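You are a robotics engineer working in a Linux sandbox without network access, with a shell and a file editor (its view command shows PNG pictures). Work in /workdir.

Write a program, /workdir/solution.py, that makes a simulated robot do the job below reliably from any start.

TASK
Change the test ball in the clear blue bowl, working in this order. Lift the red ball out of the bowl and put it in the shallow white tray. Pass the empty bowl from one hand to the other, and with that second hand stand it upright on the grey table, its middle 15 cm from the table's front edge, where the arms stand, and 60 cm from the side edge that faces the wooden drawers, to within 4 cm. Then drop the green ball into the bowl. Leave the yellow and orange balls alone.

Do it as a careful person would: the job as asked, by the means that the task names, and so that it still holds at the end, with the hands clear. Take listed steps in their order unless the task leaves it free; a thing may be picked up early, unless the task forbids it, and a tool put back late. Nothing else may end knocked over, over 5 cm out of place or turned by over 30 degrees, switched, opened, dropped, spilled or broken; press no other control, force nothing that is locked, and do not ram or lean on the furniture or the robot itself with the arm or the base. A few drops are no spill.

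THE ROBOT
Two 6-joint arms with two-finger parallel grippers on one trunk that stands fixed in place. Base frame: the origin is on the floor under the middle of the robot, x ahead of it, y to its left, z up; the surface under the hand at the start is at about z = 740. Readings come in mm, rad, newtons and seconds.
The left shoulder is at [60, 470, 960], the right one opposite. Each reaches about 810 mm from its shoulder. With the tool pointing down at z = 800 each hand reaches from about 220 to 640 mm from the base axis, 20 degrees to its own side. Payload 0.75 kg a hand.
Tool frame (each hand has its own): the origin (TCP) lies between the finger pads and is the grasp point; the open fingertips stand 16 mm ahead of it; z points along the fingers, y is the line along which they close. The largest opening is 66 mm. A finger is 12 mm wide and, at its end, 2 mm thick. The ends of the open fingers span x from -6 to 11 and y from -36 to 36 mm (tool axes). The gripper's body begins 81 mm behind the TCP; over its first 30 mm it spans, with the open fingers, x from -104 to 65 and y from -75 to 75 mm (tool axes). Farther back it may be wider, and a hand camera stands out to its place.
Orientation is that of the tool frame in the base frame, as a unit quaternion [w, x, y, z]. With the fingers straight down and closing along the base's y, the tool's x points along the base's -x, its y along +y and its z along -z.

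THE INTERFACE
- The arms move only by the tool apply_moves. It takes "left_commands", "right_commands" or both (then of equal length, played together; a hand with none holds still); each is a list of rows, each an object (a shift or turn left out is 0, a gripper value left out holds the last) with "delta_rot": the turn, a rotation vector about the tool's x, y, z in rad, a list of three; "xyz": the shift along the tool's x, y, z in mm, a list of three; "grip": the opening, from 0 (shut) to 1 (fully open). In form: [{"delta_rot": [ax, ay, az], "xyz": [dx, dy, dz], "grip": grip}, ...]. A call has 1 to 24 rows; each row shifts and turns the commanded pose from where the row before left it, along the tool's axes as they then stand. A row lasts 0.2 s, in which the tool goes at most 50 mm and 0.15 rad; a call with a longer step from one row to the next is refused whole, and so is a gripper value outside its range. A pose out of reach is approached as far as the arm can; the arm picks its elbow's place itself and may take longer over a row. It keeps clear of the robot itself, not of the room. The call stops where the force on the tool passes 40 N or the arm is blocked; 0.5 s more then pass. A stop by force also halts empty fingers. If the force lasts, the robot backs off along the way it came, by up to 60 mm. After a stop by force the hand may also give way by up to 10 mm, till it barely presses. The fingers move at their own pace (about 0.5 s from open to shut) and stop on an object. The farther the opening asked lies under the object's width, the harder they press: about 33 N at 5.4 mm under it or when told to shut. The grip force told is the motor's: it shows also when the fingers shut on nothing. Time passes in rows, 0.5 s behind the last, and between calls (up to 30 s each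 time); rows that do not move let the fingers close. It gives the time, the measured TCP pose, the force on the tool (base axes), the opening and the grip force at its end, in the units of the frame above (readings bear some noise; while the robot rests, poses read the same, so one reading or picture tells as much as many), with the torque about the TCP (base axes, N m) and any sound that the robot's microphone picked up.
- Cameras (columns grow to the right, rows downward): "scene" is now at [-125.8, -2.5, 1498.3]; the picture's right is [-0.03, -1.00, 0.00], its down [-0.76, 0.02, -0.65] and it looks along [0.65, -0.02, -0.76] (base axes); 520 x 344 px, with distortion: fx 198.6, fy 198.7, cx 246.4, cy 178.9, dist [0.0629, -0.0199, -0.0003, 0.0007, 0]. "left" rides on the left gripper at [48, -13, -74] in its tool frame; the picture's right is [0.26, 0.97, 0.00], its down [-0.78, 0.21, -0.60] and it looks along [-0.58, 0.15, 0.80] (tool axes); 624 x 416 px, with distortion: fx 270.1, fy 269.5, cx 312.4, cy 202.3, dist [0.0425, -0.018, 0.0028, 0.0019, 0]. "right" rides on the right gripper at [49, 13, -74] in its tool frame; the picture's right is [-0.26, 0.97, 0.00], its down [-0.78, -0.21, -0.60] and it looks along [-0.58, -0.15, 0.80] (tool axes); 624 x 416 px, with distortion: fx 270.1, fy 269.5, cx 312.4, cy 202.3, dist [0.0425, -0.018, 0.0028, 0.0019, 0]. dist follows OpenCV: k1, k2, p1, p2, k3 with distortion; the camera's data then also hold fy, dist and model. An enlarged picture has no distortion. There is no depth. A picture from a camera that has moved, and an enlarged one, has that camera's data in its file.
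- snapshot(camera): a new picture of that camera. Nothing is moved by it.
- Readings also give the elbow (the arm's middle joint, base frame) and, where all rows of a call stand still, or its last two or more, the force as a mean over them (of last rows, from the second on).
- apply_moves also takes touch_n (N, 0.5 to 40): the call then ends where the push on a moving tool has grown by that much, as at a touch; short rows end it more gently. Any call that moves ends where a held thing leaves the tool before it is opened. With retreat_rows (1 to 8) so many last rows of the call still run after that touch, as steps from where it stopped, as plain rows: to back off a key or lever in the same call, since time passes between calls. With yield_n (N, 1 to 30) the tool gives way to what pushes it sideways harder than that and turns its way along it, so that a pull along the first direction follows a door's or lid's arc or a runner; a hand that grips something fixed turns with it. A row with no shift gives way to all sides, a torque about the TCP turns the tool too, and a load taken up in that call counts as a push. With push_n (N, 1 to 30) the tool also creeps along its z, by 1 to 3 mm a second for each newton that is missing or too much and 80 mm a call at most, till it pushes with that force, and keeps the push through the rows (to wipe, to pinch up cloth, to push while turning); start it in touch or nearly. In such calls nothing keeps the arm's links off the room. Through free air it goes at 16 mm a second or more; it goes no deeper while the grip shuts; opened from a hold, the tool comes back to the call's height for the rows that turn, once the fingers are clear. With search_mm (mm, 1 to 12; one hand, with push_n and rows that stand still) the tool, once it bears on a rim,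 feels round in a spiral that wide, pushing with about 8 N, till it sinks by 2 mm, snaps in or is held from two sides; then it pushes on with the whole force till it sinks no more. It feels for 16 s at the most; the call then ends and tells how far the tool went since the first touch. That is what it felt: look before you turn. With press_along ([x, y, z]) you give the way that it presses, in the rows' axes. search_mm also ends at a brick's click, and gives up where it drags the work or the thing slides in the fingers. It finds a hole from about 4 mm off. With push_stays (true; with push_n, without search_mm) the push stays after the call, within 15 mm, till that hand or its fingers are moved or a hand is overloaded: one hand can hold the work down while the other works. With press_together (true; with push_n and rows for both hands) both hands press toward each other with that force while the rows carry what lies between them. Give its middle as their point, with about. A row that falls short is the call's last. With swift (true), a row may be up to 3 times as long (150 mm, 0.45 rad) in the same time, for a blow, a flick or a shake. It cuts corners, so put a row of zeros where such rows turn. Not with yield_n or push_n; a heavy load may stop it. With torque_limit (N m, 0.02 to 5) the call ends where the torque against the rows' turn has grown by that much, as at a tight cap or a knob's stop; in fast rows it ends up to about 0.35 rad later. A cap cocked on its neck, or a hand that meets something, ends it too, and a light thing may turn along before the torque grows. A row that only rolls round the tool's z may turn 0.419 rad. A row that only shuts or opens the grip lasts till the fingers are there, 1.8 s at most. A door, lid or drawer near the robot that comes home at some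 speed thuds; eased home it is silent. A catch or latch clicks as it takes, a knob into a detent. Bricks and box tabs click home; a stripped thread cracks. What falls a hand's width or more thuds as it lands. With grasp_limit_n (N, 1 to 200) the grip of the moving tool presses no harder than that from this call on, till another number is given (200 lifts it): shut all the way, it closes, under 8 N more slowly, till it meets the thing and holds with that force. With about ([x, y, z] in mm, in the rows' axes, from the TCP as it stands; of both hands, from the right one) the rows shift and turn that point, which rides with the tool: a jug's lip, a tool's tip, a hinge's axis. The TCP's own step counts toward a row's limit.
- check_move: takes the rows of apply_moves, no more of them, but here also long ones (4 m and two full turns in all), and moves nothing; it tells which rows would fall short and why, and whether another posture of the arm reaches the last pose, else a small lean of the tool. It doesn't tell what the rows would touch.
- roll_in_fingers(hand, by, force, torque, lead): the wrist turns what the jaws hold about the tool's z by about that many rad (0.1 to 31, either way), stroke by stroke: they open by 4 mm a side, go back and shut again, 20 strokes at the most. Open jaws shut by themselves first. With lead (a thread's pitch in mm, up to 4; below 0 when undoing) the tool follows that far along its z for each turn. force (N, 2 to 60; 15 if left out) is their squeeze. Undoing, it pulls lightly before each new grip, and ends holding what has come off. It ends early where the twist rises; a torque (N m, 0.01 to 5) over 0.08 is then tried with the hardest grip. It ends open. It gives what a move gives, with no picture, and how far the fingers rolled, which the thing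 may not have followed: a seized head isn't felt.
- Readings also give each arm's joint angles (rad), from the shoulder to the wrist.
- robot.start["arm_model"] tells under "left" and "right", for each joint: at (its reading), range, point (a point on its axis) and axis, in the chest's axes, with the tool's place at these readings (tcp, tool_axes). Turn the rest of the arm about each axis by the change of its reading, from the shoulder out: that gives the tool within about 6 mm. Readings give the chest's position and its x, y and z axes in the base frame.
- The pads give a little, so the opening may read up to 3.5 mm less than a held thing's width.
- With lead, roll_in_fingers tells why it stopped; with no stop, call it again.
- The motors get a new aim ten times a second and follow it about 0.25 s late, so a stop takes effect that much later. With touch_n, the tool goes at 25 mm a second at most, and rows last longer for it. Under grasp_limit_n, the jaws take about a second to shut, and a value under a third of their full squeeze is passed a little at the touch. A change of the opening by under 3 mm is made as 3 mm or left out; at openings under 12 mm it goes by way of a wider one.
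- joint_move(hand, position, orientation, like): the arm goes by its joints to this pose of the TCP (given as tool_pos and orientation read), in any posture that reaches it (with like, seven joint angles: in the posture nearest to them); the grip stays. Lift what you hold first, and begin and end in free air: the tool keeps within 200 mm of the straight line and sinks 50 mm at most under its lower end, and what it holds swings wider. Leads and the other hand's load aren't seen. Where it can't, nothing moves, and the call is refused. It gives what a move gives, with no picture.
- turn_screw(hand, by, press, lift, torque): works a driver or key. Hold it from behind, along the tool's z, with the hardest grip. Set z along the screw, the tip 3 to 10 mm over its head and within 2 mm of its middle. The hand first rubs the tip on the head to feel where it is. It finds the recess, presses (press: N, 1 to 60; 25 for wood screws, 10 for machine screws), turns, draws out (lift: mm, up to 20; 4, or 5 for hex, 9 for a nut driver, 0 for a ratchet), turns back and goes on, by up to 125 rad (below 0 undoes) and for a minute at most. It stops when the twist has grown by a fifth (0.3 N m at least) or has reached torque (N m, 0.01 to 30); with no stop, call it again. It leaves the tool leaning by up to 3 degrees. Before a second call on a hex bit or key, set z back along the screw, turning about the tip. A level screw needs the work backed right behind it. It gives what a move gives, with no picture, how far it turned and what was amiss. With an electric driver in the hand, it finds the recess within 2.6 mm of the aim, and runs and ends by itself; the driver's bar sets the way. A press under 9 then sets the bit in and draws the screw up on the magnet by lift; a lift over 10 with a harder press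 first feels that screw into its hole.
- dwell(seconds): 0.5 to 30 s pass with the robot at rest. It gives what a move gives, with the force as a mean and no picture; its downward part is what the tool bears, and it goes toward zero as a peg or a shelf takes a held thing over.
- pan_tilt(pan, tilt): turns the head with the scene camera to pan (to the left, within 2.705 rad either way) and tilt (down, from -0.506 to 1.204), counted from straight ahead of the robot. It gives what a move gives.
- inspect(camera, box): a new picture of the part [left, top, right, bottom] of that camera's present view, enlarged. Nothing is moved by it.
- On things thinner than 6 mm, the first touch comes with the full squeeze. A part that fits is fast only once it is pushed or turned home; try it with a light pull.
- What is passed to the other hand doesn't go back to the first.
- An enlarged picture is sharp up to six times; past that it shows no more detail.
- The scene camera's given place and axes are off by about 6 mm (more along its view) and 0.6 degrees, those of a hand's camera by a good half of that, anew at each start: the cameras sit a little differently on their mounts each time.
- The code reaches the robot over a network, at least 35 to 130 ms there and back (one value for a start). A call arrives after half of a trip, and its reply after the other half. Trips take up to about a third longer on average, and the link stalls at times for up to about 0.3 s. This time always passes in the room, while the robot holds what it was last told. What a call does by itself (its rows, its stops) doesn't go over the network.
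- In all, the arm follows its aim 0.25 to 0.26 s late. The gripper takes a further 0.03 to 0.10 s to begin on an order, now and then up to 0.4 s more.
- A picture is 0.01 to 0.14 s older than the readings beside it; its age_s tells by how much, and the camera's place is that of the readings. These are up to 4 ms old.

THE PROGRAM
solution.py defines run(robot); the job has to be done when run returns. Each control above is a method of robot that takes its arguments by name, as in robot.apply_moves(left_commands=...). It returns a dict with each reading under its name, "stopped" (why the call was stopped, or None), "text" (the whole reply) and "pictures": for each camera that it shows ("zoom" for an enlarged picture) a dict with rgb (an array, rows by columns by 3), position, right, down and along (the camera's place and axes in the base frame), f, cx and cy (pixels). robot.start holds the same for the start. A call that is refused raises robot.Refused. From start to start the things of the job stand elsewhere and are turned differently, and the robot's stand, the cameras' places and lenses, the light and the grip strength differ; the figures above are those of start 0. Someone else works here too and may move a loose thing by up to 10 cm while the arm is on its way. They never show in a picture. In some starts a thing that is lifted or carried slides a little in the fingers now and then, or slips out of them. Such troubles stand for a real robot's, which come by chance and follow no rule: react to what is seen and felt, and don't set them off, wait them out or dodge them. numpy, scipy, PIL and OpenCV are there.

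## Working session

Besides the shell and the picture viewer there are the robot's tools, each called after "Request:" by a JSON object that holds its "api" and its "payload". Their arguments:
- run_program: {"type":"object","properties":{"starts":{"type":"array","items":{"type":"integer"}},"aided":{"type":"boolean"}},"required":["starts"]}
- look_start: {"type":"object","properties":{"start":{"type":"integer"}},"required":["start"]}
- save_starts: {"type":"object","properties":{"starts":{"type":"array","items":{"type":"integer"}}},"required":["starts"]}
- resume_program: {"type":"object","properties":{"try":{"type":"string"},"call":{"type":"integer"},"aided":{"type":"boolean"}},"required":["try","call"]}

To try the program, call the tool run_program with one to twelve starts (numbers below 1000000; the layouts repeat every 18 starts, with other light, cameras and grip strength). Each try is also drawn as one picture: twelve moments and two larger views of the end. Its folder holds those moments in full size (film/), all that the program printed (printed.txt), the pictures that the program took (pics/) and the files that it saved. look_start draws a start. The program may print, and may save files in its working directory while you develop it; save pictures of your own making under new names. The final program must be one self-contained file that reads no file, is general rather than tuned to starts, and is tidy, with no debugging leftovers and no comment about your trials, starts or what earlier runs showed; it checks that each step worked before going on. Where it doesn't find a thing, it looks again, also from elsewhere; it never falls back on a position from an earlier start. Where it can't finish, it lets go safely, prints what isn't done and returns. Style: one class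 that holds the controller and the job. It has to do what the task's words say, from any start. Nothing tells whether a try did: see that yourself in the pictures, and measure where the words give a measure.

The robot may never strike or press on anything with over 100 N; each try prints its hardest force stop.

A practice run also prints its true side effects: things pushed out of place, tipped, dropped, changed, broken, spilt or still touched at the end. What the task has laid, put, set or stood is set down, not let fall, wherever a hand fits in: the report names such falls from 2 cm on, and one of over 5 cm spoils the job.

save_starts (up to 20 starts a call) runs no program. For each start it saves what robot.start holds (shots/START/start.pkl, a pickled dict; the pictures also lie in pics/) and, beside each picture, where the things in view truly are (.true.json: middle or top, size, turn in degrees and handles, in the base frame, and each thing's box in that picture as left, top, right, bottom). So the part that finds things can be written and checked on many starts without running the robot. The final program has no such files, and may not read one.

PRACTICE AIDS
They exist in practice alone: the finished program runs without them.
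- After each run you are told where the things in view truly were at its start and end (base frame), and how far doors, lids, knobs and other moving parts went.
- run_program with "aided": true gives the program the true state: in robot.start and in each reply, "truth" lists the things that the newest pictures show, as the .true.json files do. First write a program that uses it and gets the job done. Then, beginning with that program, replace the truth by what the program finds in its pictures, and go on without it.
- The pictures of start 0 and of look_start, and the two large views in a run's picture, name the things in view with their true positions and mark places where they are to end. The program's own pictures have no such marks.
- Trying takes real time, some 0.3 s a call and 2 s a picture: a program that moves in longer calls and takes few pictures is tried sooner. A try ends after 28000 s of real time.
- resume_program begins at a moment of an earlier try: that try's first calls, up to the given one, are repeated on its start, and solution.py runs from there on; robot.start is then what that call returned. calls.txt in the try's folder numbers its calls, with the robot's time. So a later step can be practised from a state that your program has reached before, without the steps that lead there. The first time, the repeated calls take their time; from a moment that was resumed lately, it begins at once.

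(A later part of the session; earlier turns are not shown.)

Request:
{"api": "run_program", "payload": {"starts": [2], "aided": true}}

```text
start 2: the program ran to its end; ended at 17 s after 21 calls; force stops 0; side effects: none; picture: runs/003_start2/film.png
truly, at the start (base frame, mm): ball middle [360.0, -57.0, 757.0], turned -90.0 degrees; ball tray middle [360.0, -217.0, 752.0], turned -90.0 degrees; bowl middle [360.0, -57.0, 778.0], turned -90.0 degrees; table front strip top [320.0, 218.0, 740.0], turned -90.0 degrees; ball middle [426.0, 124.0, 753.0], turned 87.0 degrees; ball middle [342.0, -257.0, 757.0], turned -90.0 degrees; ball middle [378.0, -257.0, 757.0], turned -90.0 degrees; plastic table sheet middle [675.0, 150.0, 741.0], its own corners [[459.0, 662.0, 740.0], [456.0, -380.0, 740.0], [904.0, -379.0, 740.0], [905.0, 487.0, 740.0]], 100% lying open
truly, at the end (base frame, mm): ball middle [360.0, -57.0, 757.0], turned -90.0 degrees; ball tray middle [360.0, -217.0, 752.0], turned -90.0 degrees; bowl middle [360.0, -57.0, 778.0], turned -90.0 degrees; table front strip top [320.0, 218.0, 740.0], turned -90.0 degrees; ball middle [426.0, 124.0, 753.0], turned 87.0 degrees; ball middle [378.0, -257.0, 757.0], turned -90.0 degrees; ball middle [342.0, -257.0, 757.0], turned -90.0 degrees; plastic table sheet middle [675.0, 150.0, 741.0], its own corners [[459.0, 662.0, 740.0], [456.0, -380.0, 740.0], [904.0, -379.0, 740.0], [905.0, 487.0, 740.0]], 100% lying open
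770.0]}, {'name': 'ball tray', 'centre': [360.0, -217.0, 752.0], 'size': [130.0, 90.0, 25.0], 'yaw': -90.0, 'tilt': 0, 'foot_top_z': [740.0, 765.0]}, {'name': 'bowl', 'centre': [360.0, -57.0, 778.0], 'size': [134.0, 131.0, 77.0], 'yaw': -90.0, 'tilt': 0, 'foot_top_z': [740.0, 817.0]}, {'name': 'table front strip', 'top': [320.0, 218.0, 740.0], 'size': [1140.0, 250.0], 'yaw': -90.0}, {'name': 'ball', 'centre': [426.0, 124.0, 753.0], 'size': [26.0, 26.0, 26.0], 'yaw': 87.0, 'tilt': 0, 'foot_top_z': [740.0, 766.0]}, {'name': 'ball', 'centre': [342.0, -257.0, 757.0], 'size': [26.0, 26.0, 26.0], 'yaw': -90.0, 'tilt': 0, 'foot_top_z': [744.0, 770.0]}, {'name': 'ball', 'centre': [378.0, -257.0, 757.0], 'size': [26.0, 26.0, 26.0], 'yaw': -90.0, 'tilt': 0, 'foot_top_z': [744.0, 770.0]}, {'name': 'plastic table sheet', 'centre': [675.0, 150.0, 741.0], 'corners': [[904.0, -379.0, 740.0], [799.0, 695.0, 752.0], [459.0, 662.0, 740.0], [456.0, -380.0, 740.0]], 'top_z': 754.0, 'own_corners': [[459.0, 662.0, 740.0], [456.0, -380.0, 740.0], [904.0, -379.0, 740.0], [905.0, 487.0, 740.0]], 'lies_open': 1.0}], 'pictures': {}}
rot 13.9 [] None
    left [331.9, 121.2, 1001.9] [-0.004, 0.001, 1.0, 0.004] [3.7, -3.4, 2.3] 66.0
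    right [444.7, -147.2, 1096.7] [-0.004, -0.6, 0.8, 0.001] [-7.8, -4.3, -1.8] 66.0
rot 15.5 [] None
    left [331.8, 121.2, 1001.9] [-0.004, 0.001, 1.0, 0.004] [3.4, -3.4, 1.8] 66.0
    right [449.1, -145.6, 1083.2] [0.188, -0.57, 0.752, -0.273] [11.8, 16.9, 5.9] 66.0
taken dict_keys(['stopped', 'text', 'taken', 'truth', 'pictures'])
pan 16.9 [] None
    left [332.1, 121.4, 1001.6] [-0.004, 0.001, 1.0, 0.004] [2.7, -3.5, 1.0] 66.0
    right [449.2, -146.1, 1083.5] [0.19, -0.569, 0.751, -0.275] [13.0, 15.3, 5.1] 66.0
t: 16.9
left_tool_pos: [332.1, 121.4, 1001.6]
left_orientation: [-0.004, 0.001, 1.0, 0.004]
left_wrist_force: [2.7, -3.5, 1.0]
left_ft_torque: [0.11, 0.09, 0.03]
left_grip_width: 66.0
left_grasp_force: 0.0
left_joint angles: [0.908, 0.302, 0.0, 1.36, 0.002, 1.492, 0.904]
left_elbow: [150.0, 355.0, 1229.1]
right_tool_pos: [449.2, -146.1, 1083.5]
right_orientation: [0.19, -0.569, 0.751, -0.275]
right_wrist_force: [13.0, 15.3, 5.1]
right_ft_torque: [-0.16, 0.27, -0.19]
right_grip_width: 66.0
right_grasp_force: 0.0
right_joint angles: [0.932, 0.328, 0.0, 1.197, -0.651, 1.408, -0.326]
right_elbow: [150.8, -347.0, 1224.9]
chest position: [-0.2, -0.1, 960.1]
chest axes: [[1.0, 0.0, 0.0], [0.0, 1.0, 0.0], [0.0, 0.0, 1.0]]
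head pan, tilt: [0.0, 0.998]
```

```bash
cd /workdir; ls -R runs/003_start2; cut -c1-420 runs/003_start2/printed.txt | grep -v '^    left' | head -80; cat runs/003_start2/calls.txt | cut -c1-200
```

```text
runs/003_start2:
calls.txt
film
film.png
pics
printed.txt
solution.py

runs/003_start2/film:
00_0s.png
01_0s.png
02_5s.png
03_5s.png
04_5s.png
05_11s.png
06_11s.png
07_16s.png
08_16s.png
09_16s.png
10_17s.png
11_17s.png

runs/003_start2/pics:
000_left.json
000_left.png
000_right.json
000_right.png
000_scene.json
000_scene.png
001_zoom.json
001_zoom.png
002_zoom.json
002_zoom.png
003_zoom.json
003_zoom.png
021_scene.json
021_scene.png
022_zoom.json
022_zoom.png
dict_keys(['stopped', 'text', 't', 'left_tool_pos', 'left_orientation', 'left_wrist_force', 'left_ft_torque', 'left_grip_width', 'left_grasp_force', 'left_joint angles', 'left_elbow', 'right_tool_pos', 'right_orientation', 'right_wrist_force', 'right_ft_torque', 'right_grip_width', 'right_grasp_force', 'right_joint angles', 'right_elbow', 'chest position', 'chest axes', 'head pan, tilt', 'truth', 'pictures', 'arm_mod
[{'name': 'ball', 'centre': [360.0, -57.0, 757.0], 'size': [26.0, 26.0, 26.0], 'yaw': -90.0, 'tilt': 0, 'foot_top_z': [744.0, 770.0]}, {'name': 'ball tray', 'centre': [360.0, -217.0, 752.0], 'size': [130.0, 90.0, 25.0], 'yaw': -90.0, 'tilt': 0, 'foot_top_z': [740.0, 765.0]}, {'name': 'bowl', 'centre': [360.0, -57.0, 778.0], 'size': [134.0, 131.0, 77.0], 'yaw': -90.0, 'tilt': 0, 'foot_top_z': [740.0, 817.0]}, {'name':
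3.49 times; it has an f, cx and cy of its own
{'position': array([-132.7,  -10.5, 1490.3]), 'right': array([-0.1403, -0.9901,  0.    ]), 'down': array([-0.815 ,  0.1155, -0.5678]), 'along': array([ 0.5622, -0.0797, -0.8232]), 'f': 930.6, 'cx': 161.7, 'cy': 186.7, 'age_s': 0.022} (347, 520, 3) dict_keys(['stopped', 'text', '3.49 times; it has an f, cx and cy of its own', 'truth', 'pictures'])
{'position': array([ 280. , -117.8, 1077. ]), 'right': array([ 0.2541,  0.9671, -0.0093]), 'down': array([ 0.7799, -0.1992,  0.5933]), 'along': array([ 0.572 , -0.158 , -0.8049]), 'f': 509.9, 'cx': 308.2, 'cy': 267.6, 'age_s': 0.029} (414, 624, 3) dict_keys(['stopped', 'text', '1.89 times; it has an f, cx and cy of its own', 'truth', 'pictures'])
still 1.3 [] None
    right [328.5, -131.2, 1002.9] [-0.003, -0.001, 1.0, -0.004] [-3.4, -4.2, -2.3] 66.0
t: 1.3
left_tool_pos: [332.0, 121.0, 1002.5]
left_orientation: [-0.004, 0.001, 1.0, 0.004]
left_wrist_force: [-0.8, 0.3, 0.8]
left_mean force: [-0.2, 0.5, 0.47]
left_ft_torque: [0.16, 0.14, -0.01]
left_grip_width: 66.0
left_grasp_force: 0.0
left_joint angles: [0.908, 0.302, 0.0, 1.358, 0.002, 1.496, 0.904]
left_elbow: [150.0, 355.0, 1229.1]
right_tool_pos: [328.5, -131.2, 1002.9]
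right_orientation: [-0.003, -0.001, 1.0, -0.004]
right_wrist_force: [-3.4, -4.2, -2.3]
right_mean force: [-2.99, -4.35, -2.93]
right_ft_torque: [0.19, -0.23, 0.0]
right_grip_width: 66.0
right_grasp_force: 0.1
right_joint angles: [0.901, 0.265, 0.0, 1.41, 0.0, 1.478, 0.897]
right_elbow: [145.1, -363.0, 1234.1]
right joints allow a turn about the tool's z of: [2.094, -3.84]
chest position: [-0.2, -0.1, 960.1]
chest axes: [[1.0, 0.0, 0.0], [0.0, 1.0, 0.0], [0.0, 0.0, 1.0]]
head pan, tilt: [-0.141, 0.967]
down20 2.2 [] None
    right [328.1, -131.6, 988.1] [-0.001, -0.001, 1.0, -0.001] [2.7, 4.1, 5.1] 66.0
down20 3.0 [] None
    right [328.3, -131.4, 970.0] [0.0, -0.001, 1.0, 0.0] [1.6, 2.1, 5.1] 66.0
down20 3.8 [] None
    right [327.9, -131.5, 949.2] [0.001, -0.001, 1.0, 0.001] [0.3, 2.7, 5.5] 66.0
up20 4.6 [] None
    right [326.6, -133.6, 957.0] [-0.007, -0.001, 1.0, -0.008] [-5.2, -5.9, -4.9] 66.0
up20 5.5 [] None
    right [327.5, -132.3, 972.6] [-0.01, -0.001, 1.0, -0.012] [-1.2, -2.5, -6.8] 66.0
up20 6.3 [] None
    right [328.0, -132.1, 989.9] [-0.012, -0.001, 1.0, -0.015] [0.3, 0.5, -7.3] 66.0
y2 7.1 [] None
    right [328.6, -130.2, 993.1] [-0.01, -0.001, 1.0, -0.012] [-1.8, -2.7, -6.8] 66.0
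y2 7.9 [] None
    right [329.2, -129.8, 994.5] [-0.009, -0.001, 1.0, -0.011] [-1.9, -4.1, -6.3] 66.0
y2 8.7 [] None
    right [329.4, -127.7, 998.2] [-0.007, -0.001, 1.0, -0.009] [-4.6, -6.7, -5.7] 66.0
y2 9.5 [] None
    right [329.2, -125.7, 1000.8] [-0.005, 0.0, 1.0, -0.006] [-6.7, -8.7, -5.3] 66.0
dwell 11.1 [] None
    right [329.3, -125.3, 1001.3] [-0.004, -0.001, 1.0, -0.005] [-5.5, -7.9, -5.7] 66.0
{'stopped': None, 'text': 'right hand would fall short: row 1 (row 1: the arm is stretched; short by 262.0 mm and 0.0 rad; no clear posture reaches the last pose from here)', 'right hand would fall short': 'row 1 (row 1: the arm is stretched; short by 262.0 mm and 0.0 rad; no clear posture reaches the last pose from here)', 'truth': [{'name': 'ball', 'centre': [360.0, -57.0, 757.0], 'size': [26.0, 26.0, 26.0], 'yaw':
rot 13.9 [] None
    right [444.7, -147.2, 1096.7] [-0.004, -0.6, 0.8, 0.001] [-7.8, -4.3, -1.8] 66.0
rot 15.5 [] None
    right [449.1, -145.6, 1083.2] [0.188, -0.57, 0.752, -0.273] [11.8, 16.9, 5.9] 66.0
taken dict_keys(['stopped', 'text', 'taken', 'truth', 'pictures'])
pan 16.9 [] None
    right [449.2, -146.1, 1083.5] [0.19, -0.569, 0.751, -0.275] [13.0, 15.3, 5.1] 66.0
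t: 16.9
left_tool_pos: [332.1, 121.4, 1001.6]
left_orientation: [-0.004, 0.001, 1.0, 0.004]
left_wrist_force: [2.7, -3.5, 1.0]
left_ft_torque: [0.11, 0.09, 0.03]
left_grip_width: 66.0
left_grasp_force: 0.0
left_joint angles: [0.908, 0.302, 0.0, 1.36, 0.002, 1.492, 0.904]
left_elbow: [150.0, 355.0, 1229.1]
right_tool_pos: [449.2, -146.1, 1083.5]
right_orientation: [0.19, -0.569, 0.751, -0.275]
right_wrist_force: [13.0, 15.3, 5.1]
right_ft_torque: [-0.16, 0.27, -0.19]
right_grip_width: 66.0
right_grasp_force: 0.0
right_joint angles: [0.932, 0.328, 0.0, 1.197, -0.651, 1.408, -0.326]
right_elbow: [150.8, -347.0, 1224.9]
chest position: [-0.2, -0.1, 960.1]
chest axes: [[1.0, 0.0, 0.0], [0.0, 1.0, 0.0], [0.0, 0.0, 1.0]]
head pan, tilt: [0.0, 0.998]
1 0.1 s inspect
2 0.2 s inspect
3 0.3 s inspect
4 1.3 s apply_moves
5 2.2 s apply_moves
6 3.0 s apply_moves
7 3.8 s apply_moves
8 4.6 s apply_moves
9 5.5 s apply_moves
10 6.3 s apply_moves
11 7.1 s apply_moves
12 7.9 s apply_moves
13 8.7 s apply_moves
14 9.5 s apply_moves
15 11.1 s dwell
16 11.2 s check_move
17 13.9 s apply_moves
18 15.5 s apply_moves
19 15.6 s snapshot
20 15.8 s inspect
21 16.9 s pan_tilt
```

```bash
cd /workdir; cat > mont.py <<'E'
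import sys
from PIL import Image
out=sys.argv[1]; cols=int(sys.argv[2]); fs=sys.argv[3:]
ims=[Image.open(f).convert('RGB') for f in fs]
W=max(i.size[0] for i in ims);H=max(i.size[1] for i in ims)
rows=(len(ims)+cols-1)//cols
m=Image.new('RGB',(W*cols,H*rows))
for k,i in enumerate(ims): m.paste(i,((k%cols)*W,(k//cols)*H))
if m.size[0]>1600: m=m.resize((1600,int(m.size[1]*1600/m.size[0])),Image.LANCZOS)
m.save(out)
E
P=runs/003_start2/pics; python3 mont.py /tmp/a.png 2 $P/001_zoom.png $P/002_zoom.png $P/003_zoom.png $P/022_zoom.png
```

```text
(no output)
```

View /tmp/a.png

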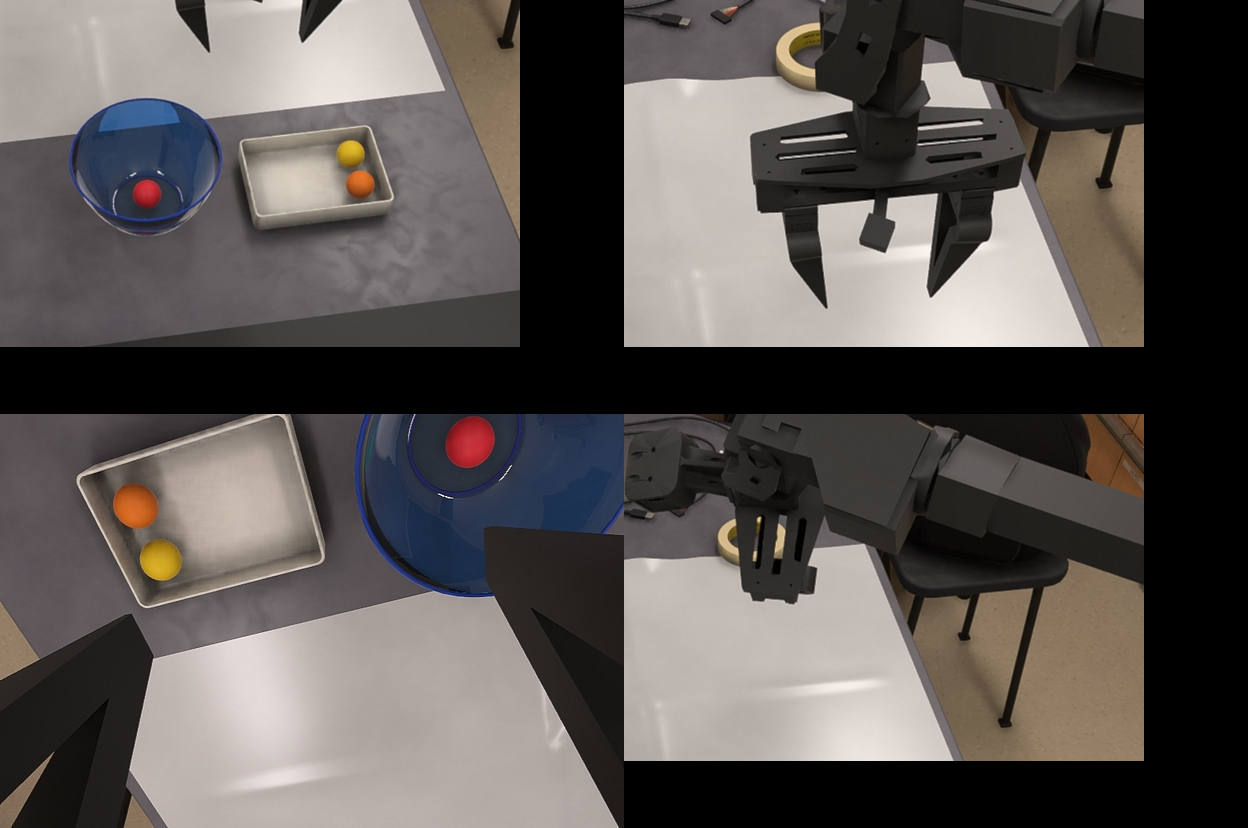

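View /workdir/runs/003_start2/film.png

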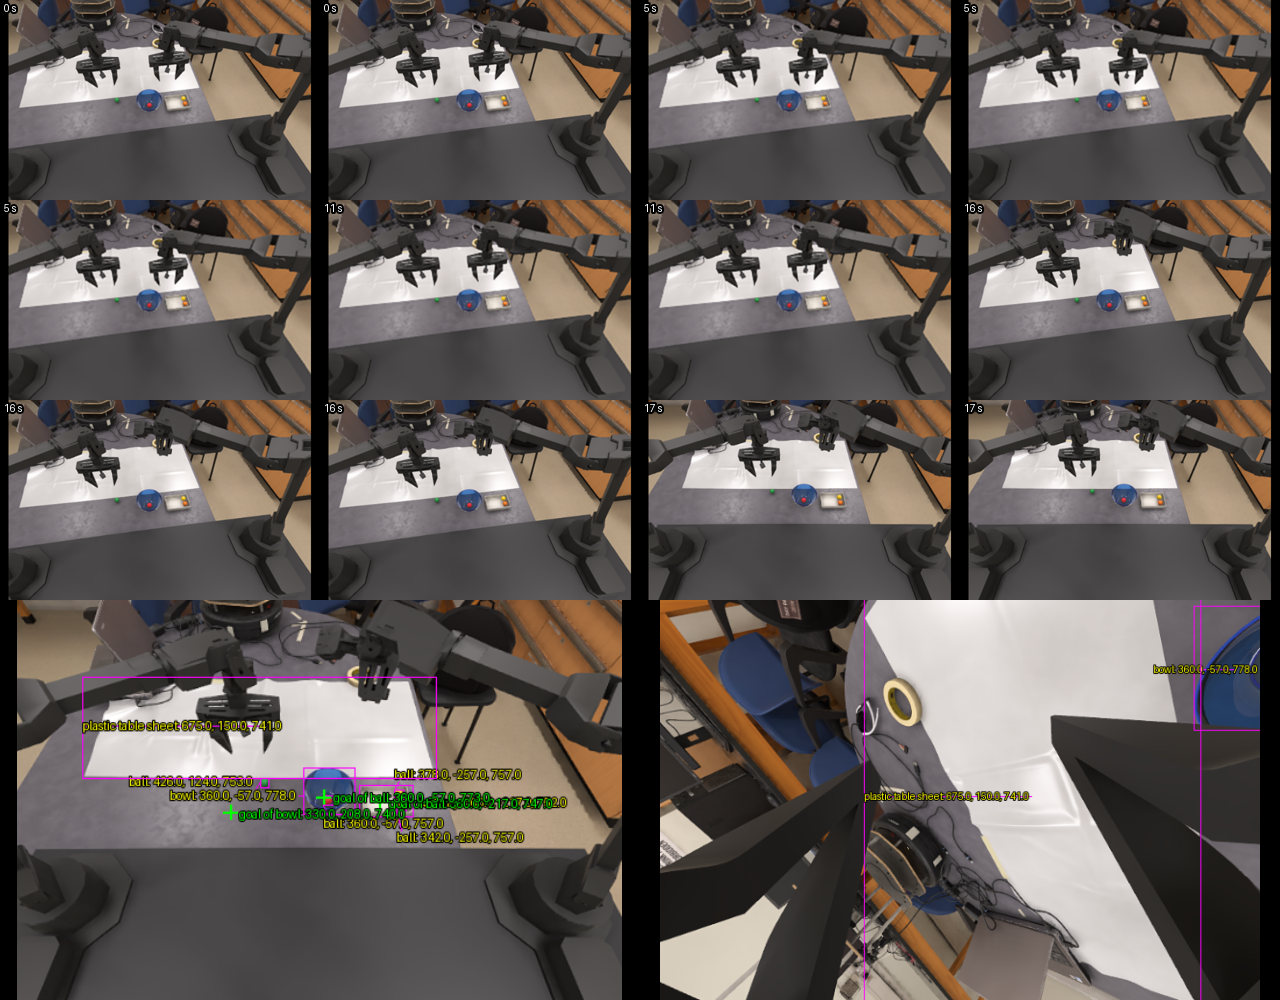

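```bash
cd /workdir; mkdir -p dev; cat > dev/base.py <<'E'
import numpy as np, pickle, cv2
from scipy.spatial.transform import Rotation as Rot
def unit(v):
    v=np.asarray(v,float); return v/np.linalg.norm(v)
def frame(z,y):
    z=unit(z); y=np.asarray(y,float); y=unit(y-z*(y@z)); return np.column_stack([np.cross(y,z),y,z])
def qmat(q): return Rot.from_quat([q[1],q[2],q[3],q[0]]).as_matrix()
def rv(v): return Rot.from_rotvec(v).as_matrix()
def down(yaw=0,pitch=0,roll=0):
    "yaw about base z; pitch>0 fingers point ahead"
    D=np.diag([-1.,1,-1]); r=np.radians
    return rv([0,0,r(yaw)])@D@rv([0,-r(pitch),0])@rv([r(roll),0,0])
class B:
    def __init__(s,robot):
        s.robot=robot; s.r=robot.start; s.log=[]
        s.cmd={h:s.pose(h) for h in('left','right')}
    def pose(s,h): return np.array(s.r[h+'_tool_pos'],float),qmat(s.r[h+'_orientation'])
    def go(s,h,p,R,grip=None,step=30,turn=0.12,hold=1,**kw):
        p0,R0=s.cmd[h]; p=np.asarray(p,float)
        w=Rot.from_matrix(R0.T@R).as_rotvec()
        n=int(max(1,np.ceil(np.linalg.norm(p-p0)/step),np.ceil(np.linalg.norm(w)/turn)))
        rows=[]
        for i in range(n):
            Ri=R0@rv(w*i/n)
            row={'xyz':(Ri.T@(p-p0)/n).tolist(),'delta_rot':(w/n).tolist()}
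            if grip is not None: row['grip']=grip
            rows.append(row)
        rows+=[{}]*hold
        s.cmd[h]=(p,R)
        for i in range(0,len(rows),24):
            s.r=s.robot.apply_moves(**{h+'_commands':rows[i:i+24]},**kw)
            if s.r['stopped'] or 'short' in s.r['text']:
                print('STOP',h,p,s.r['stopped'],[l for l in s.r['text'].split('\n') if 'short' in l]); s.cmd[h]=s.pose(h); break
        q,Q=s.pose(h)
        print(h,'to',p.round(),'err',(q-p).round(1),np.degrees(Rot.from_matrix(Q@R.T).as_rotvec()).round(1),'F',s.r[h+'_wrist_force'],'w',s.r[h+'_grip_width'],'q',s.r[h+'_joint angles'])
    def snap(s,c,tag='',box=None):
        r=s.robot.snapshot(camera=c) if box is None else s.robot.inspect(camera=c,box=box)
        pic=r['pictures'][c if box is None else 'zoom']
        s.log.append(dict(tag=tag,cam=c,pic=pic,r={k:v for k,v in s.r.items() if k not in('pictures',)},truth=r.get('truth')))
        return pic
    def save(s): pickle.dump(s.log,open('log.pkl','wb'))
E
cat > dev/e2.py <<'E'
def run(robot):
    b=B(robot)
    T={}
    for t in robot.start['truth']: T.setdefault(t['name'],[]).append(t)
    bx,by,_=T['bowl'][0]['centre']
    b.r=robot.pan_tilt(pan=0,tilt=0.95)
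    b.go('left',[330,300,1000],down(-30))
    # front edge, camera looking back
    b.go('right',[380,by-80,960],down(0)); b.snap('right','d0')
    b.go('right',[380,by-80,960],down(60)); b.snap('right','d60')
    b.go('right',[380,by-80,960],down(120)); b.snap('right','d120'); b.snap('scene','s')
    b.go('right',[380,by-80,960],down(170)); b.snap('right','d170')
    b.go('right',[380,by-80,960],down(90)); b.snap('right','d90')
    b.snap('scene','grip',box=[230,70,380,200])
    # bowl from the side
    b.go('left',[380,by+230,860],down(-90,30)); b.snap('left','side1')
    b.go('left',[380,by+200,800],down(-90,50)); b.snap('left','side2')
    b.snap('scene','grip',box=[90,90,260,210])
    b.go('left',[380,by+200,900],down(-90,10)); b.snap('left','side3')
    b.go('left',[360,by+200,960],down(-160,0)); b.snap('left','back')
    b.save()
E
cat dev/base.py dev/e2.py > solution.py
```

```text
(no output)
```

Request:
{"api": "run_program", "payload": {"starts": [2], "aided": true}}

```text
start 2: the program ran to its end; ended at 27 s after 23 calls; force stops 0; side effects: none; picture: runs/004_start2/film.png
truly, at the start (base frame, mm): ball middle [360.0, -57.0, 757.0], turned -90.0 degrees; ball tray middle [360.0, -217.0, 752.0], turned -90.0 degrees; bowl middle [360.0, -57.0, 778.0], turned -90.0 degrees; table front strip top [320.0, 218.0, 740.0], turned -90.0 degrees; ball middle [426.0, 124.0, 753.0], turned 87.0 degrees; ball middle [342.0, -257.0, 757.0], turned -90.0 degrees; ball middle [378.0, -257.0, 757.0], turned -90.0 degrees; plastic table sheet middle [675.0, 150.0, 741.0], its own corners [[459.0, 662.0, 740.0], [456.0, -380.0, 740.0], [904.0, -379.0, 740.0], [905.0, 487.0, 740.0]], 100% lying open
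truly, at the end (base frame, mm): ball middle [360.0, -57.0, 757.0], turned -90.0 degrees; ball tray middle [360.0, -217.0, 752.0], turned -90.0 degrees; bowl middle [360.0, -57.0, 778.0], turned -90.0 degrees; table front strip top [320.0, 218.0, 740.0], turned -90.0 degrees; ball middle [426.0, 124.0, 753.0], turned 87.0 degrees; ball middle [378.0, -257.0, 757.0], turned -90.0 degrees; ball middle [342.0, -257.0, 757.0], turned -90.0 degrees; plastic table sheet middle [675.0, 150.0, 741.0], its own corners [[459.0, 662.0, 740.0], [456.0, -380.0, 740.0], [904.0, -379.0, 740.0], [905.0, 487.0, 740.0]], 100% lying open
left to [ 330.  300. 1000.] err [ 0.7 -1.5 -3.8] [0.1 0.9 0.1] F [12.6, -8.8, 3.9] w 66.0 q [0.56, -0.094, 0.0, 1.894, 0.007, 1.356, 0.037]
right to [ 380. -137.  960.] err [-3.7 -1.4  1.3] [-0.1  0.1 -0.2] F [-11.2, -10.8, -2.5] w 66.0 q [0.81, 0.372, 0.0, 1.389, 0.0, 1.384, 0.812]
right to [ 380. -137.  960.] err [-0.6  0.3  2.4] [ 0.3 -0.1  0. ] F [-3.3, -3.2, -0.6] w 66.0 q [0.806, 0.377, 0.0, 1.377, 0.002, 1.384, -0.243]
right to [ 380. -137.  960.] err [-1.1  0.   2.2] [ 0.2  0.1 -0. ] F [1.5, 1.8, 3.2] w 66.0 q [0.805, 0.377, 0.0, 1.377, 0.003, 1.388, -1.292]
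right to [ 380. -137.  960.] err [0.  0.2 2.2] [ 0.2 -0.1  0. ] F [0.9, 1.1, 3.2] w 66.0 q [0.805, 0.379, 0.0, 1.377, 0.0, 1.382, -2.164]
right to [ 380. -137.  960.] err [-0.5  0.1  2. ] [0.2 0.1 0.3] F [2.9, 2.3, 2.7] w 66.0 q [0.805, 0.379, 0.0, 1.377, 0.003, 1.384, -0.773]
left to [380. 173. 860.] err [-1.5  0.7  3.5] [-0.2  0.3 -0.2] F [-11.5, 6.1, 2.3] w 66.0 q [0.55, 0.298, 0.0, 1.97, 0.714, 0.717, -1.536]
left to [380. 143. 800.] err [ 2.7 -2.6  8.5] [-0.5 -0.5 -0. ] F [2.7, -2.5, 4.1] w 66.0 q [0.499, 0.534, 0.0, 2.035, 1.524, 0.742, -2.375]
left to [380. 143. 900.] err [-0.8  2.  -7.6] [ 0.3  1.1 -0. ] F [-4.7, 4.7, -7.5] w 66.0 q [0.735, 0.372, 0.0, 1.644, 0.159, 1.033, -0.913]
left to [360. 143. 960.] err [ -0.3   2.  -12.6] [1.  1.3 0.4] F [0.9, 0.0, -7.3] w 66.0 q [0.824, 0.346, 0.0, 1.477, 0.005, 1.349, -1.963]
```

```bash
cd /workdir; ls runs/004_start2 runs/004_start2/pics | grep -v json | tr '\n' ' '; P=runs/004_start2/pics; F=$(ls $P/*.png | grep -v 000_); python3 mont.py /tmp/a.png 3 $F
```

```text
runs/004_start2: calls.txt film film.png log.pkl pics printed.txt solution.py  runs/004_start2/pics: 000_left.png 000_right.png 000_scene.png 004_right.png 007_right.png 009_right.png 010_scene.png 012_right.png 015_right.png 016_zoom.png 018_left.png 020_left.png 021_zoom.png 024_left.png 026_left.png 
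```

View /tmp/a.png

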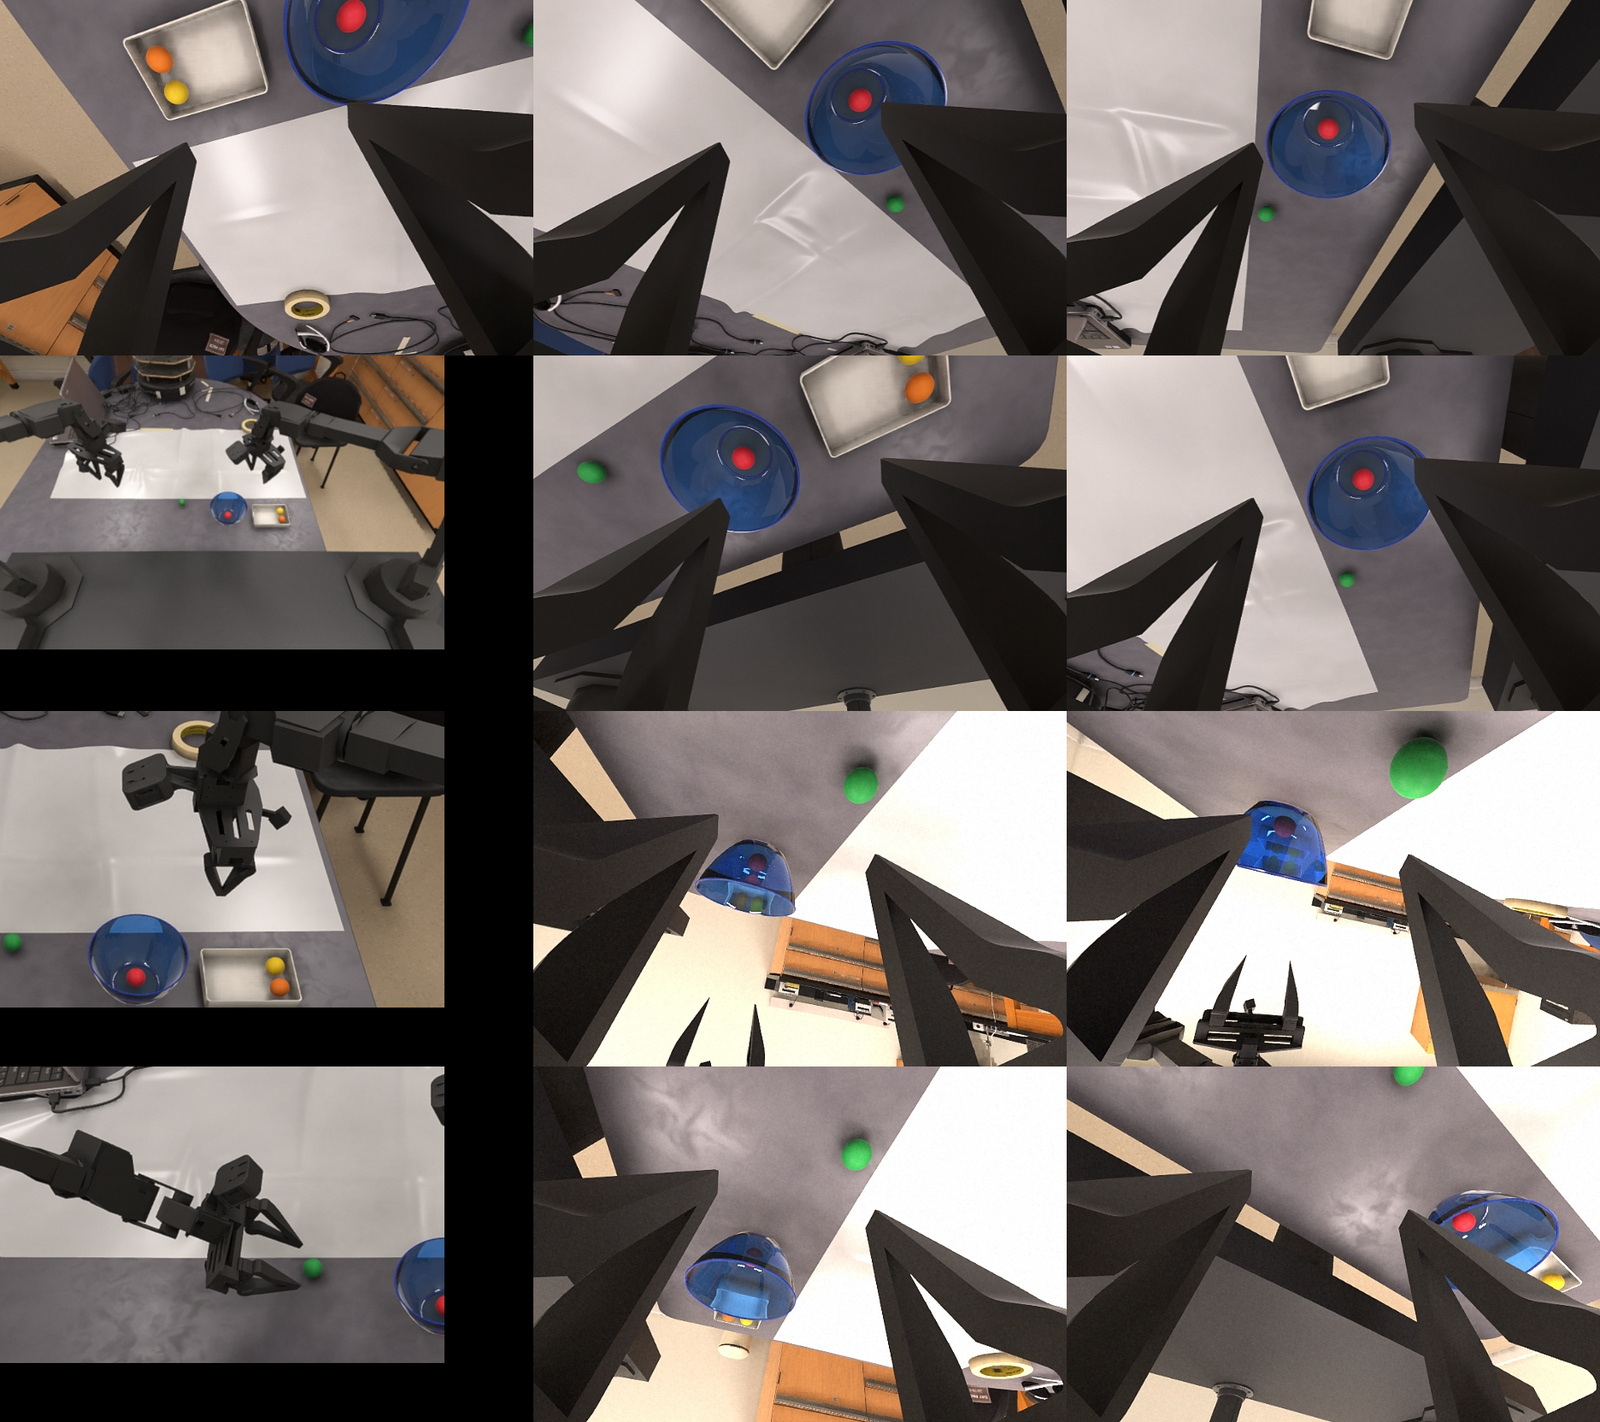

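```bash
cd /workdir; cat > dev/cam.py <<'E'
import numpy as np, cv2, pickle, json
from scipy.spatial.transform import Rotation as Rot
def axes(p): 
    A=np.column_stack([p['right'],p['down'],p['along']]); u,_,v=np.linalg.svd(A); return u@v
def K(p): return np.array([[p['f'],0,p['cx']],[0,p.get('fy',p['f']),p['cy']],[0,0,1.]])
def D(p): return np.asarray(p.get('dist',np.zeros(5)),float)
def proj(p,X,A=None,c=None):
    A=axes(p) if A is None else A; c=p['position'] if c is None else c
    Y=(np.atleast_2d(X)-c)@A
    return cv2.projectPoints(Y.astype(float),np.zeros(3),np.zeros(3),K(p),D(p))[0].reshape(-1,2)
def rays(p,uv):
    n=cv2.undistortPoints(np.asarray(uv,float).reshape(-1,1,2),K(p),D(p)).reshape(-1,2)
    r=np.column_stack([n,np.ones(len(n))]); return r/np.linalg.norm(r,axis=1)[:,None]
E
cat > dev/t1.py <<'E'
import sys; sys.path.insert(0,'dev')
from cam import *
from PIL import Image
L=pickle.load(open('runs/004_start2/log.pkl','rb'))
out=[]
for k,e in enumerate(L):
    if e['tag'] not in('d0','d120','d170','side2','side3','back'): continue
    p=e['pic']; im=p['rgb'].copy()
    a=np.linspace(0,2*np.pi,60)
    for r,z in((66,817),(30,740)):
        for u in proj(p,np.column_stack([360+r*np.cos(a),-57+r*np.sin(a),z+0*a])): cv2.circle(im,tuple(np.round(u).astype(int).tolist()),1,(255,255,0),-1)
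    for X in([360,-57,757],[426,124,753],[342,-257,757],[378,-257,757]):
        cv2.drawMarker(im,tuple(np.round(proj(p,np.array(X,float))[0]).astype(int).tolist()),(0,255,255),0,10)
    y=np.linspace(-392,400,80)
    X=np.column_stack([180+0*y,y,740+0*y]); X=X[((X-p['position'])@axes(p))[:,2]>0.5*np.linalg.norm(X-p['position'],axis=1)]
    for u in (proj(p,X) if len(X) else []): cv2.circle(im,tuple(np.round(u).astype(int).tolist()),1,(255,0,0),-1)
    Image.fromarray(im).save(f'/tmp/o{len(out)}.png'); out.append(1)
E
python3 dev/t1.py; python3 mont.py /tmp/a.png 3 /tmp/o[0-5].png
```

```text
(no output)
```

View /tmp/a.png

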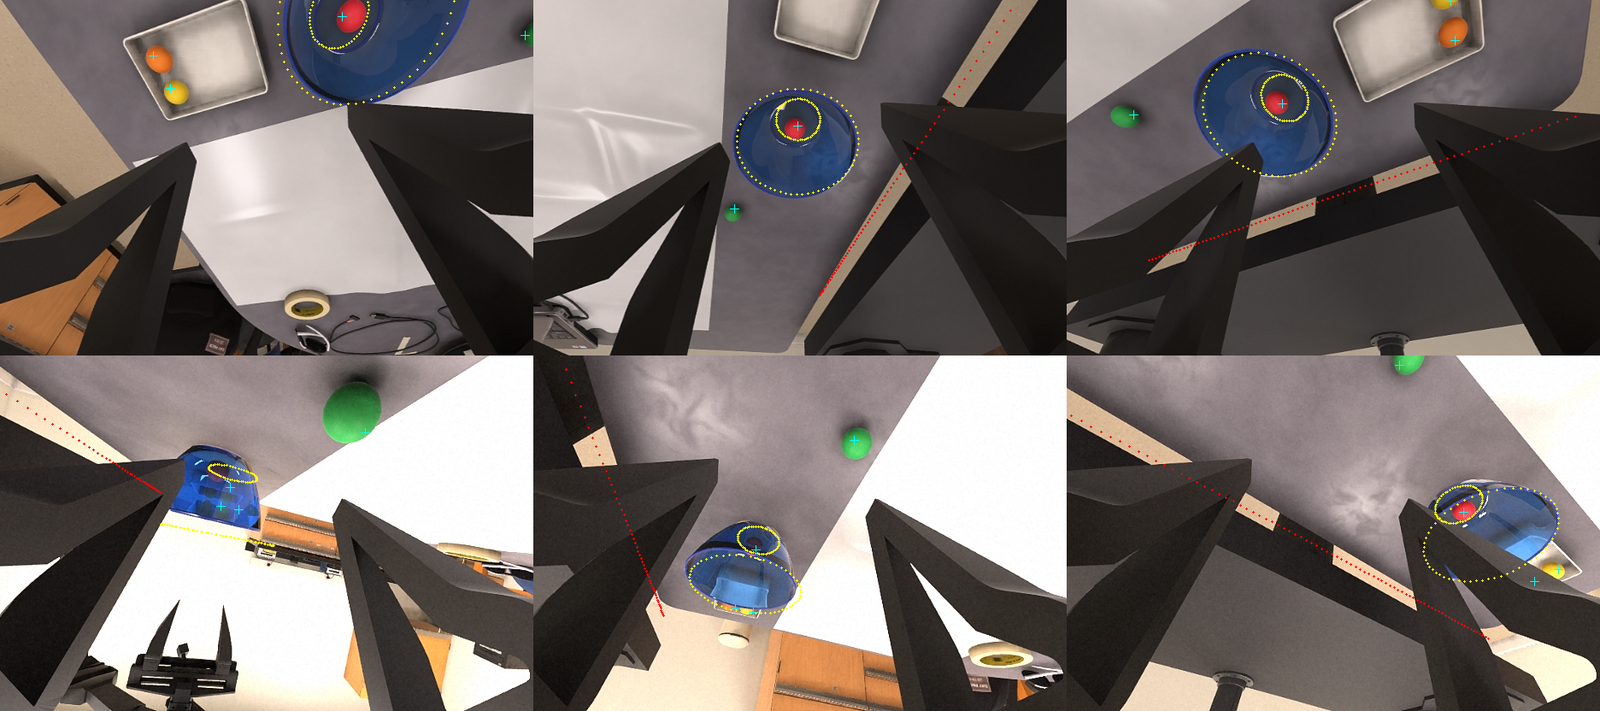

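```bash
cd /workdir; cat > dev/e3.py <<'E'
def run(robot):
    b=B(robot)
    T={}
    for t in robot.start['truth']: T.setdefault(t['name'],[]).append(t)
    bx,by,_=T['bowl'][0]['centre']
    b.r=robot.pan_tilt(pan=0,tilt=0.85)
    b.go('left',[330,330,1000],down(-30))
    sc=b.snap('scene','s')
    P=np.array([350,0,1000.]); v=unit(P-[0,80,0]-sc['position'])
    z=unit(np.array([0,1,0])-v*v[1])
    def shot(tag):
        b.r=robot.dwell(seconds=1)
        c=P-z*85-sc['position']; u=sc['cx']+sc['f']*(c@sc['right'])/(c@sc['along']); w=sc['cy']+sc['f']*(c@sc['down'])/(c@sc['along'])
        k=sc['f']/700*130
        b.snap('scene',tag,box=[int(u-1.5*k),int(w-k),int(u+1.5*k),int(w+k)])
    b.go('right',P,down(60,20))
    b.go('right',P,frame(z,-v)); shot('xz')
    b.go('right',P,frame(z,np.cross(z,v)*(1 if np.cross(z,v)[0]<0 else -1))); shot('yz')
    b.go('right',P,b.cmd['right'][1],grip=0,hold=4); shot('yzc')
    b.go('right',[330,-200,1000],down(60,20),grip=1)
    b.go('right',[bx-20,by+0,900],down(0,0)); b.snap('right','top')
    b.go('right',[330,-300,1000],down(60,0))
    b.go('left',[bx,by+200,900],down(-90,20)); b.snap('left','side')
    b.go('left',[bx,by+170,822],down(-90,55)); p=b.snap('left','side')
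    c=np.array([bx,by,780])-p['position']; u=p['cx']+p['f']*(c@p['right'])/(c@p['along']); w=p['cy']+p['f']*(c@p['down'])/(c@p['along'])
    b.snap('left','sidez',box=[int(u-135),int(w-100),int(u+135),int(w+80)])
    b.save()
E
cat dev/base.py dev/e3.py > solution.py
```

```text
(no output)
```

Request:
{"api": "run_program", "payload": {"starts": [3], "aided": true}}

```text
start 3: the program ran to its end; ended at 35 s after 22 calls; force stops 0; side effects: none; picture: runs/005_start3/film.png
truly, at the start (base frame, mm): ball middle [460.0, -92.0, 757.0], turned -90.0 degrees; ball tray middle [460.0, -252.0, 752.0], turned -90.0 degrees; bowl middle [460.0, -92.0, 778.0], turned -90.0 degrees; table front strip top [420.0, 218.0, 740.0], turned -90.0 degrees; ball middle [433.0, 36.0, 753.0], turned 167.0 degrees; ball middle [442.0, -292.0, 757.0], turned -90.0 degrees; ball middle [478.0, -292.0, 757.0], turned -90.0 degrees
truly, at the end (base frame, mm): ball middle [460.0, -92.0, 757.0], turned -90.0 degrees; ball tray middle [460.0, -252.0, 752.0], turned -90.0 degrees; bowl middle [460.0, -92.0, 778.0], turned -90.0 degrees; table front strip top [420.0, 218.0, 740.0], turned -90.0 degrees; ball middle [433.0, 36.0, 753.0], turned 167.0 degrees; ball middle [442.0, -292.0, 757.0], turned -90.0 degrees; ball middle [478.0, -292.0, 757.0], turned -90.0 degrees; plastic table sheet middle [775.0, 150.0, 741.0], its own corners [[559.0, 662.0, 740.0], [556.0, -380.0, 740.0], [1004.0, -379.0, 740.0], [1005.0, 487.0, 740.0]], 100% lying open
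left to [ 330.  330. 1000.] err [-0.4 -1.3 -3.4] [0.  1.1 0.1] F [13.7, -7.8, 4.5] w 66.0 q [0.476, -0.145, 0.0, 1.946, 0.009, 1.356, -0.047]
right to [ 350.    0. 1000.] err [ 0.3 -4.8  1.6] [-0.5 -0.1 -0.4] F [-9.5, -15.8, -3.2] w 66.0 q [1.012, 0.442, 0.0, 1.183, 0.005, 1.176, -0.031]
right to [ 350.    0. 1000.] err [-1.2  1.4  6.3] [ 0.2 -0.6  0.4] F [0.8, 2.4, 6.6] w 66.0 q [0.784, 0.36, 0.0, 1.932, 2.162, 0.902, -1.67]
STOP right [ 350.    0. 1000.] None ['right hand out of reach, approached as far as the arm can: row 13 (row 13: joint 6 at its end (1 is at the shoulder); short by 1.0 mm and 0.052 rad)']
right to [ 350.    0. 1000.] err [-1.3  0.4  3.3] [ 0.5  9.7 -0.5] F [-3.3, -2.8, 2.3] w 66.0 q [0.782, 0.36, 0.0, 1.936, 2.157, 0.901, -3.06]
right to [ 350.    0. 1000.] err [-0.3 -0.3  2.4] [-0.2 -0.1  0.1] F [-7.6, -5.1, 2.4] w 0.0 q [0.778, 0.363, 0.0, 1.934, 2.15, 0.902, -3.06]
right to [ 330. -200. 1000.] err [-0.6  0.  -8.6] [-0.6  0.6  0.5] F [-0.6, 0.4, -7.8] w 66.0 q [0.73, -0.094, 0.0, 1.95, 0.131, 0.974, -0.38]
right to [440. -92. 900.] err [0.2 0.1 0.3] [ 0.2 -0.1  0.5] F [-16.1, -15.3, -2.0] w 66.0 q [0.782, 0.705, 0.0, 1.033, 0.002, 1.4, 0.773]
right to [ 330. -300. 1000.] err [ 2.4  4.  -6.3] [ 0.1  0.6 -0.2] F [11.1, 8.1, 0.1] w 66.0 q [0.565, -0.086, 0.0, 1.894, 0.003, 1.342, -0.48]
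left to [460. 108. 900.] err [-2.3  2.7  1.5] [-0.2  0.2  0.2] F [-16.2, 11.9, -1.3] w 66.0 q [0.63, 0.553, 0.0, 1.339, 0.325, 1.061, -1.07]
left to [460.  78. 822.] err [ 1.7 -5.2  8.3] [-0.2 -0.6  0. ] F [4.6, -2.4, 4.9] w 66.0 q [0.527, 0.717, 0.0, 1.595, 1.379, 0.803, -2.077]
```

```bash
cd /workdir; cat > dev/t2.py <<'E'
import sys; sys.path.insert(0,'dev')
from cam import *
from base import qmat
from PIL import Image
L=pickle.load(open('runs/005_start3/log.pkl','rb'))
n=0
def rect(p,o,a,bv,ra,rb,S=3,gain=2.2):
    A,Bb=np.meshgrid(np.arange(ra[0]*S,ra[1]*S)/S,np.arange(rb[0]*S,rb[1]*S)/S)
    X=o+A[...,None]*a+Bb[...,None]*bv
    uv=proj(p,X.reshape(-1,3)).reshape(A.shape+(2,)).astype(np.float32)
    im=cv2.remap(p['rgb'],uv[...,0],uv[...,1],cv2.INTER_CUBIC)
    im=(255*(im/255.)**(1/gain)).astype(np.uint8)
    for v in range(ra[0],ra[1],20):
        x=(v-ra[0])*S; cv2.line(im,(x,0),(x,im.shape[0]),(255,0,0) if v==0 else (0,160,160),1); cv2.putText(im,str(v),(x+2,10),0,0.35,(255,0,0))
    for v in range(rb[0],rb[1],20):
        y=(v-rb[0])*S; cv2.line(im,(0,y),(im.shape[1],y),(255,0,0) if v==0 else (0,160,160),1); cv2.putText(im,str(v),(2,y+10),0,0.35,(255,0,0))
    return im
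for e in L:
    p=e['pic']; P=np.array(e['r']['right_tool_pos']); R=qmat(e['r']['right_orientation'])
    if e['tag']=='xz': im=rect(p,P,R[:,0],R[:,2],(-120,120),(-200,40))
    elif e['tag'] in('yz','yzc'): im=rect(p,P,R[:,1],R[:,2],(-120,120),(-200,40))
    elif e['tag']=='sidez':
        o=np.array([460,-92,740.]); v=o-p['position']; v[2]=0; v/=np.linalg.norm(v); print(p['position'])
        im=rect(p,o,np.cross(v,[0,0,1]),np.array([0,0,-1.]),(-80,80),(-120,40),S=4,gain=1)
    else: continue
    Image.fromarray(im).save(f'/tmp/o{n}.png'); n+=1
E
python3 dev/t2.py; python3 mont.py /tmp/a.png 2 /tmp/o[0-3].png
```

```text
[448.7 161.8 831.8]
```

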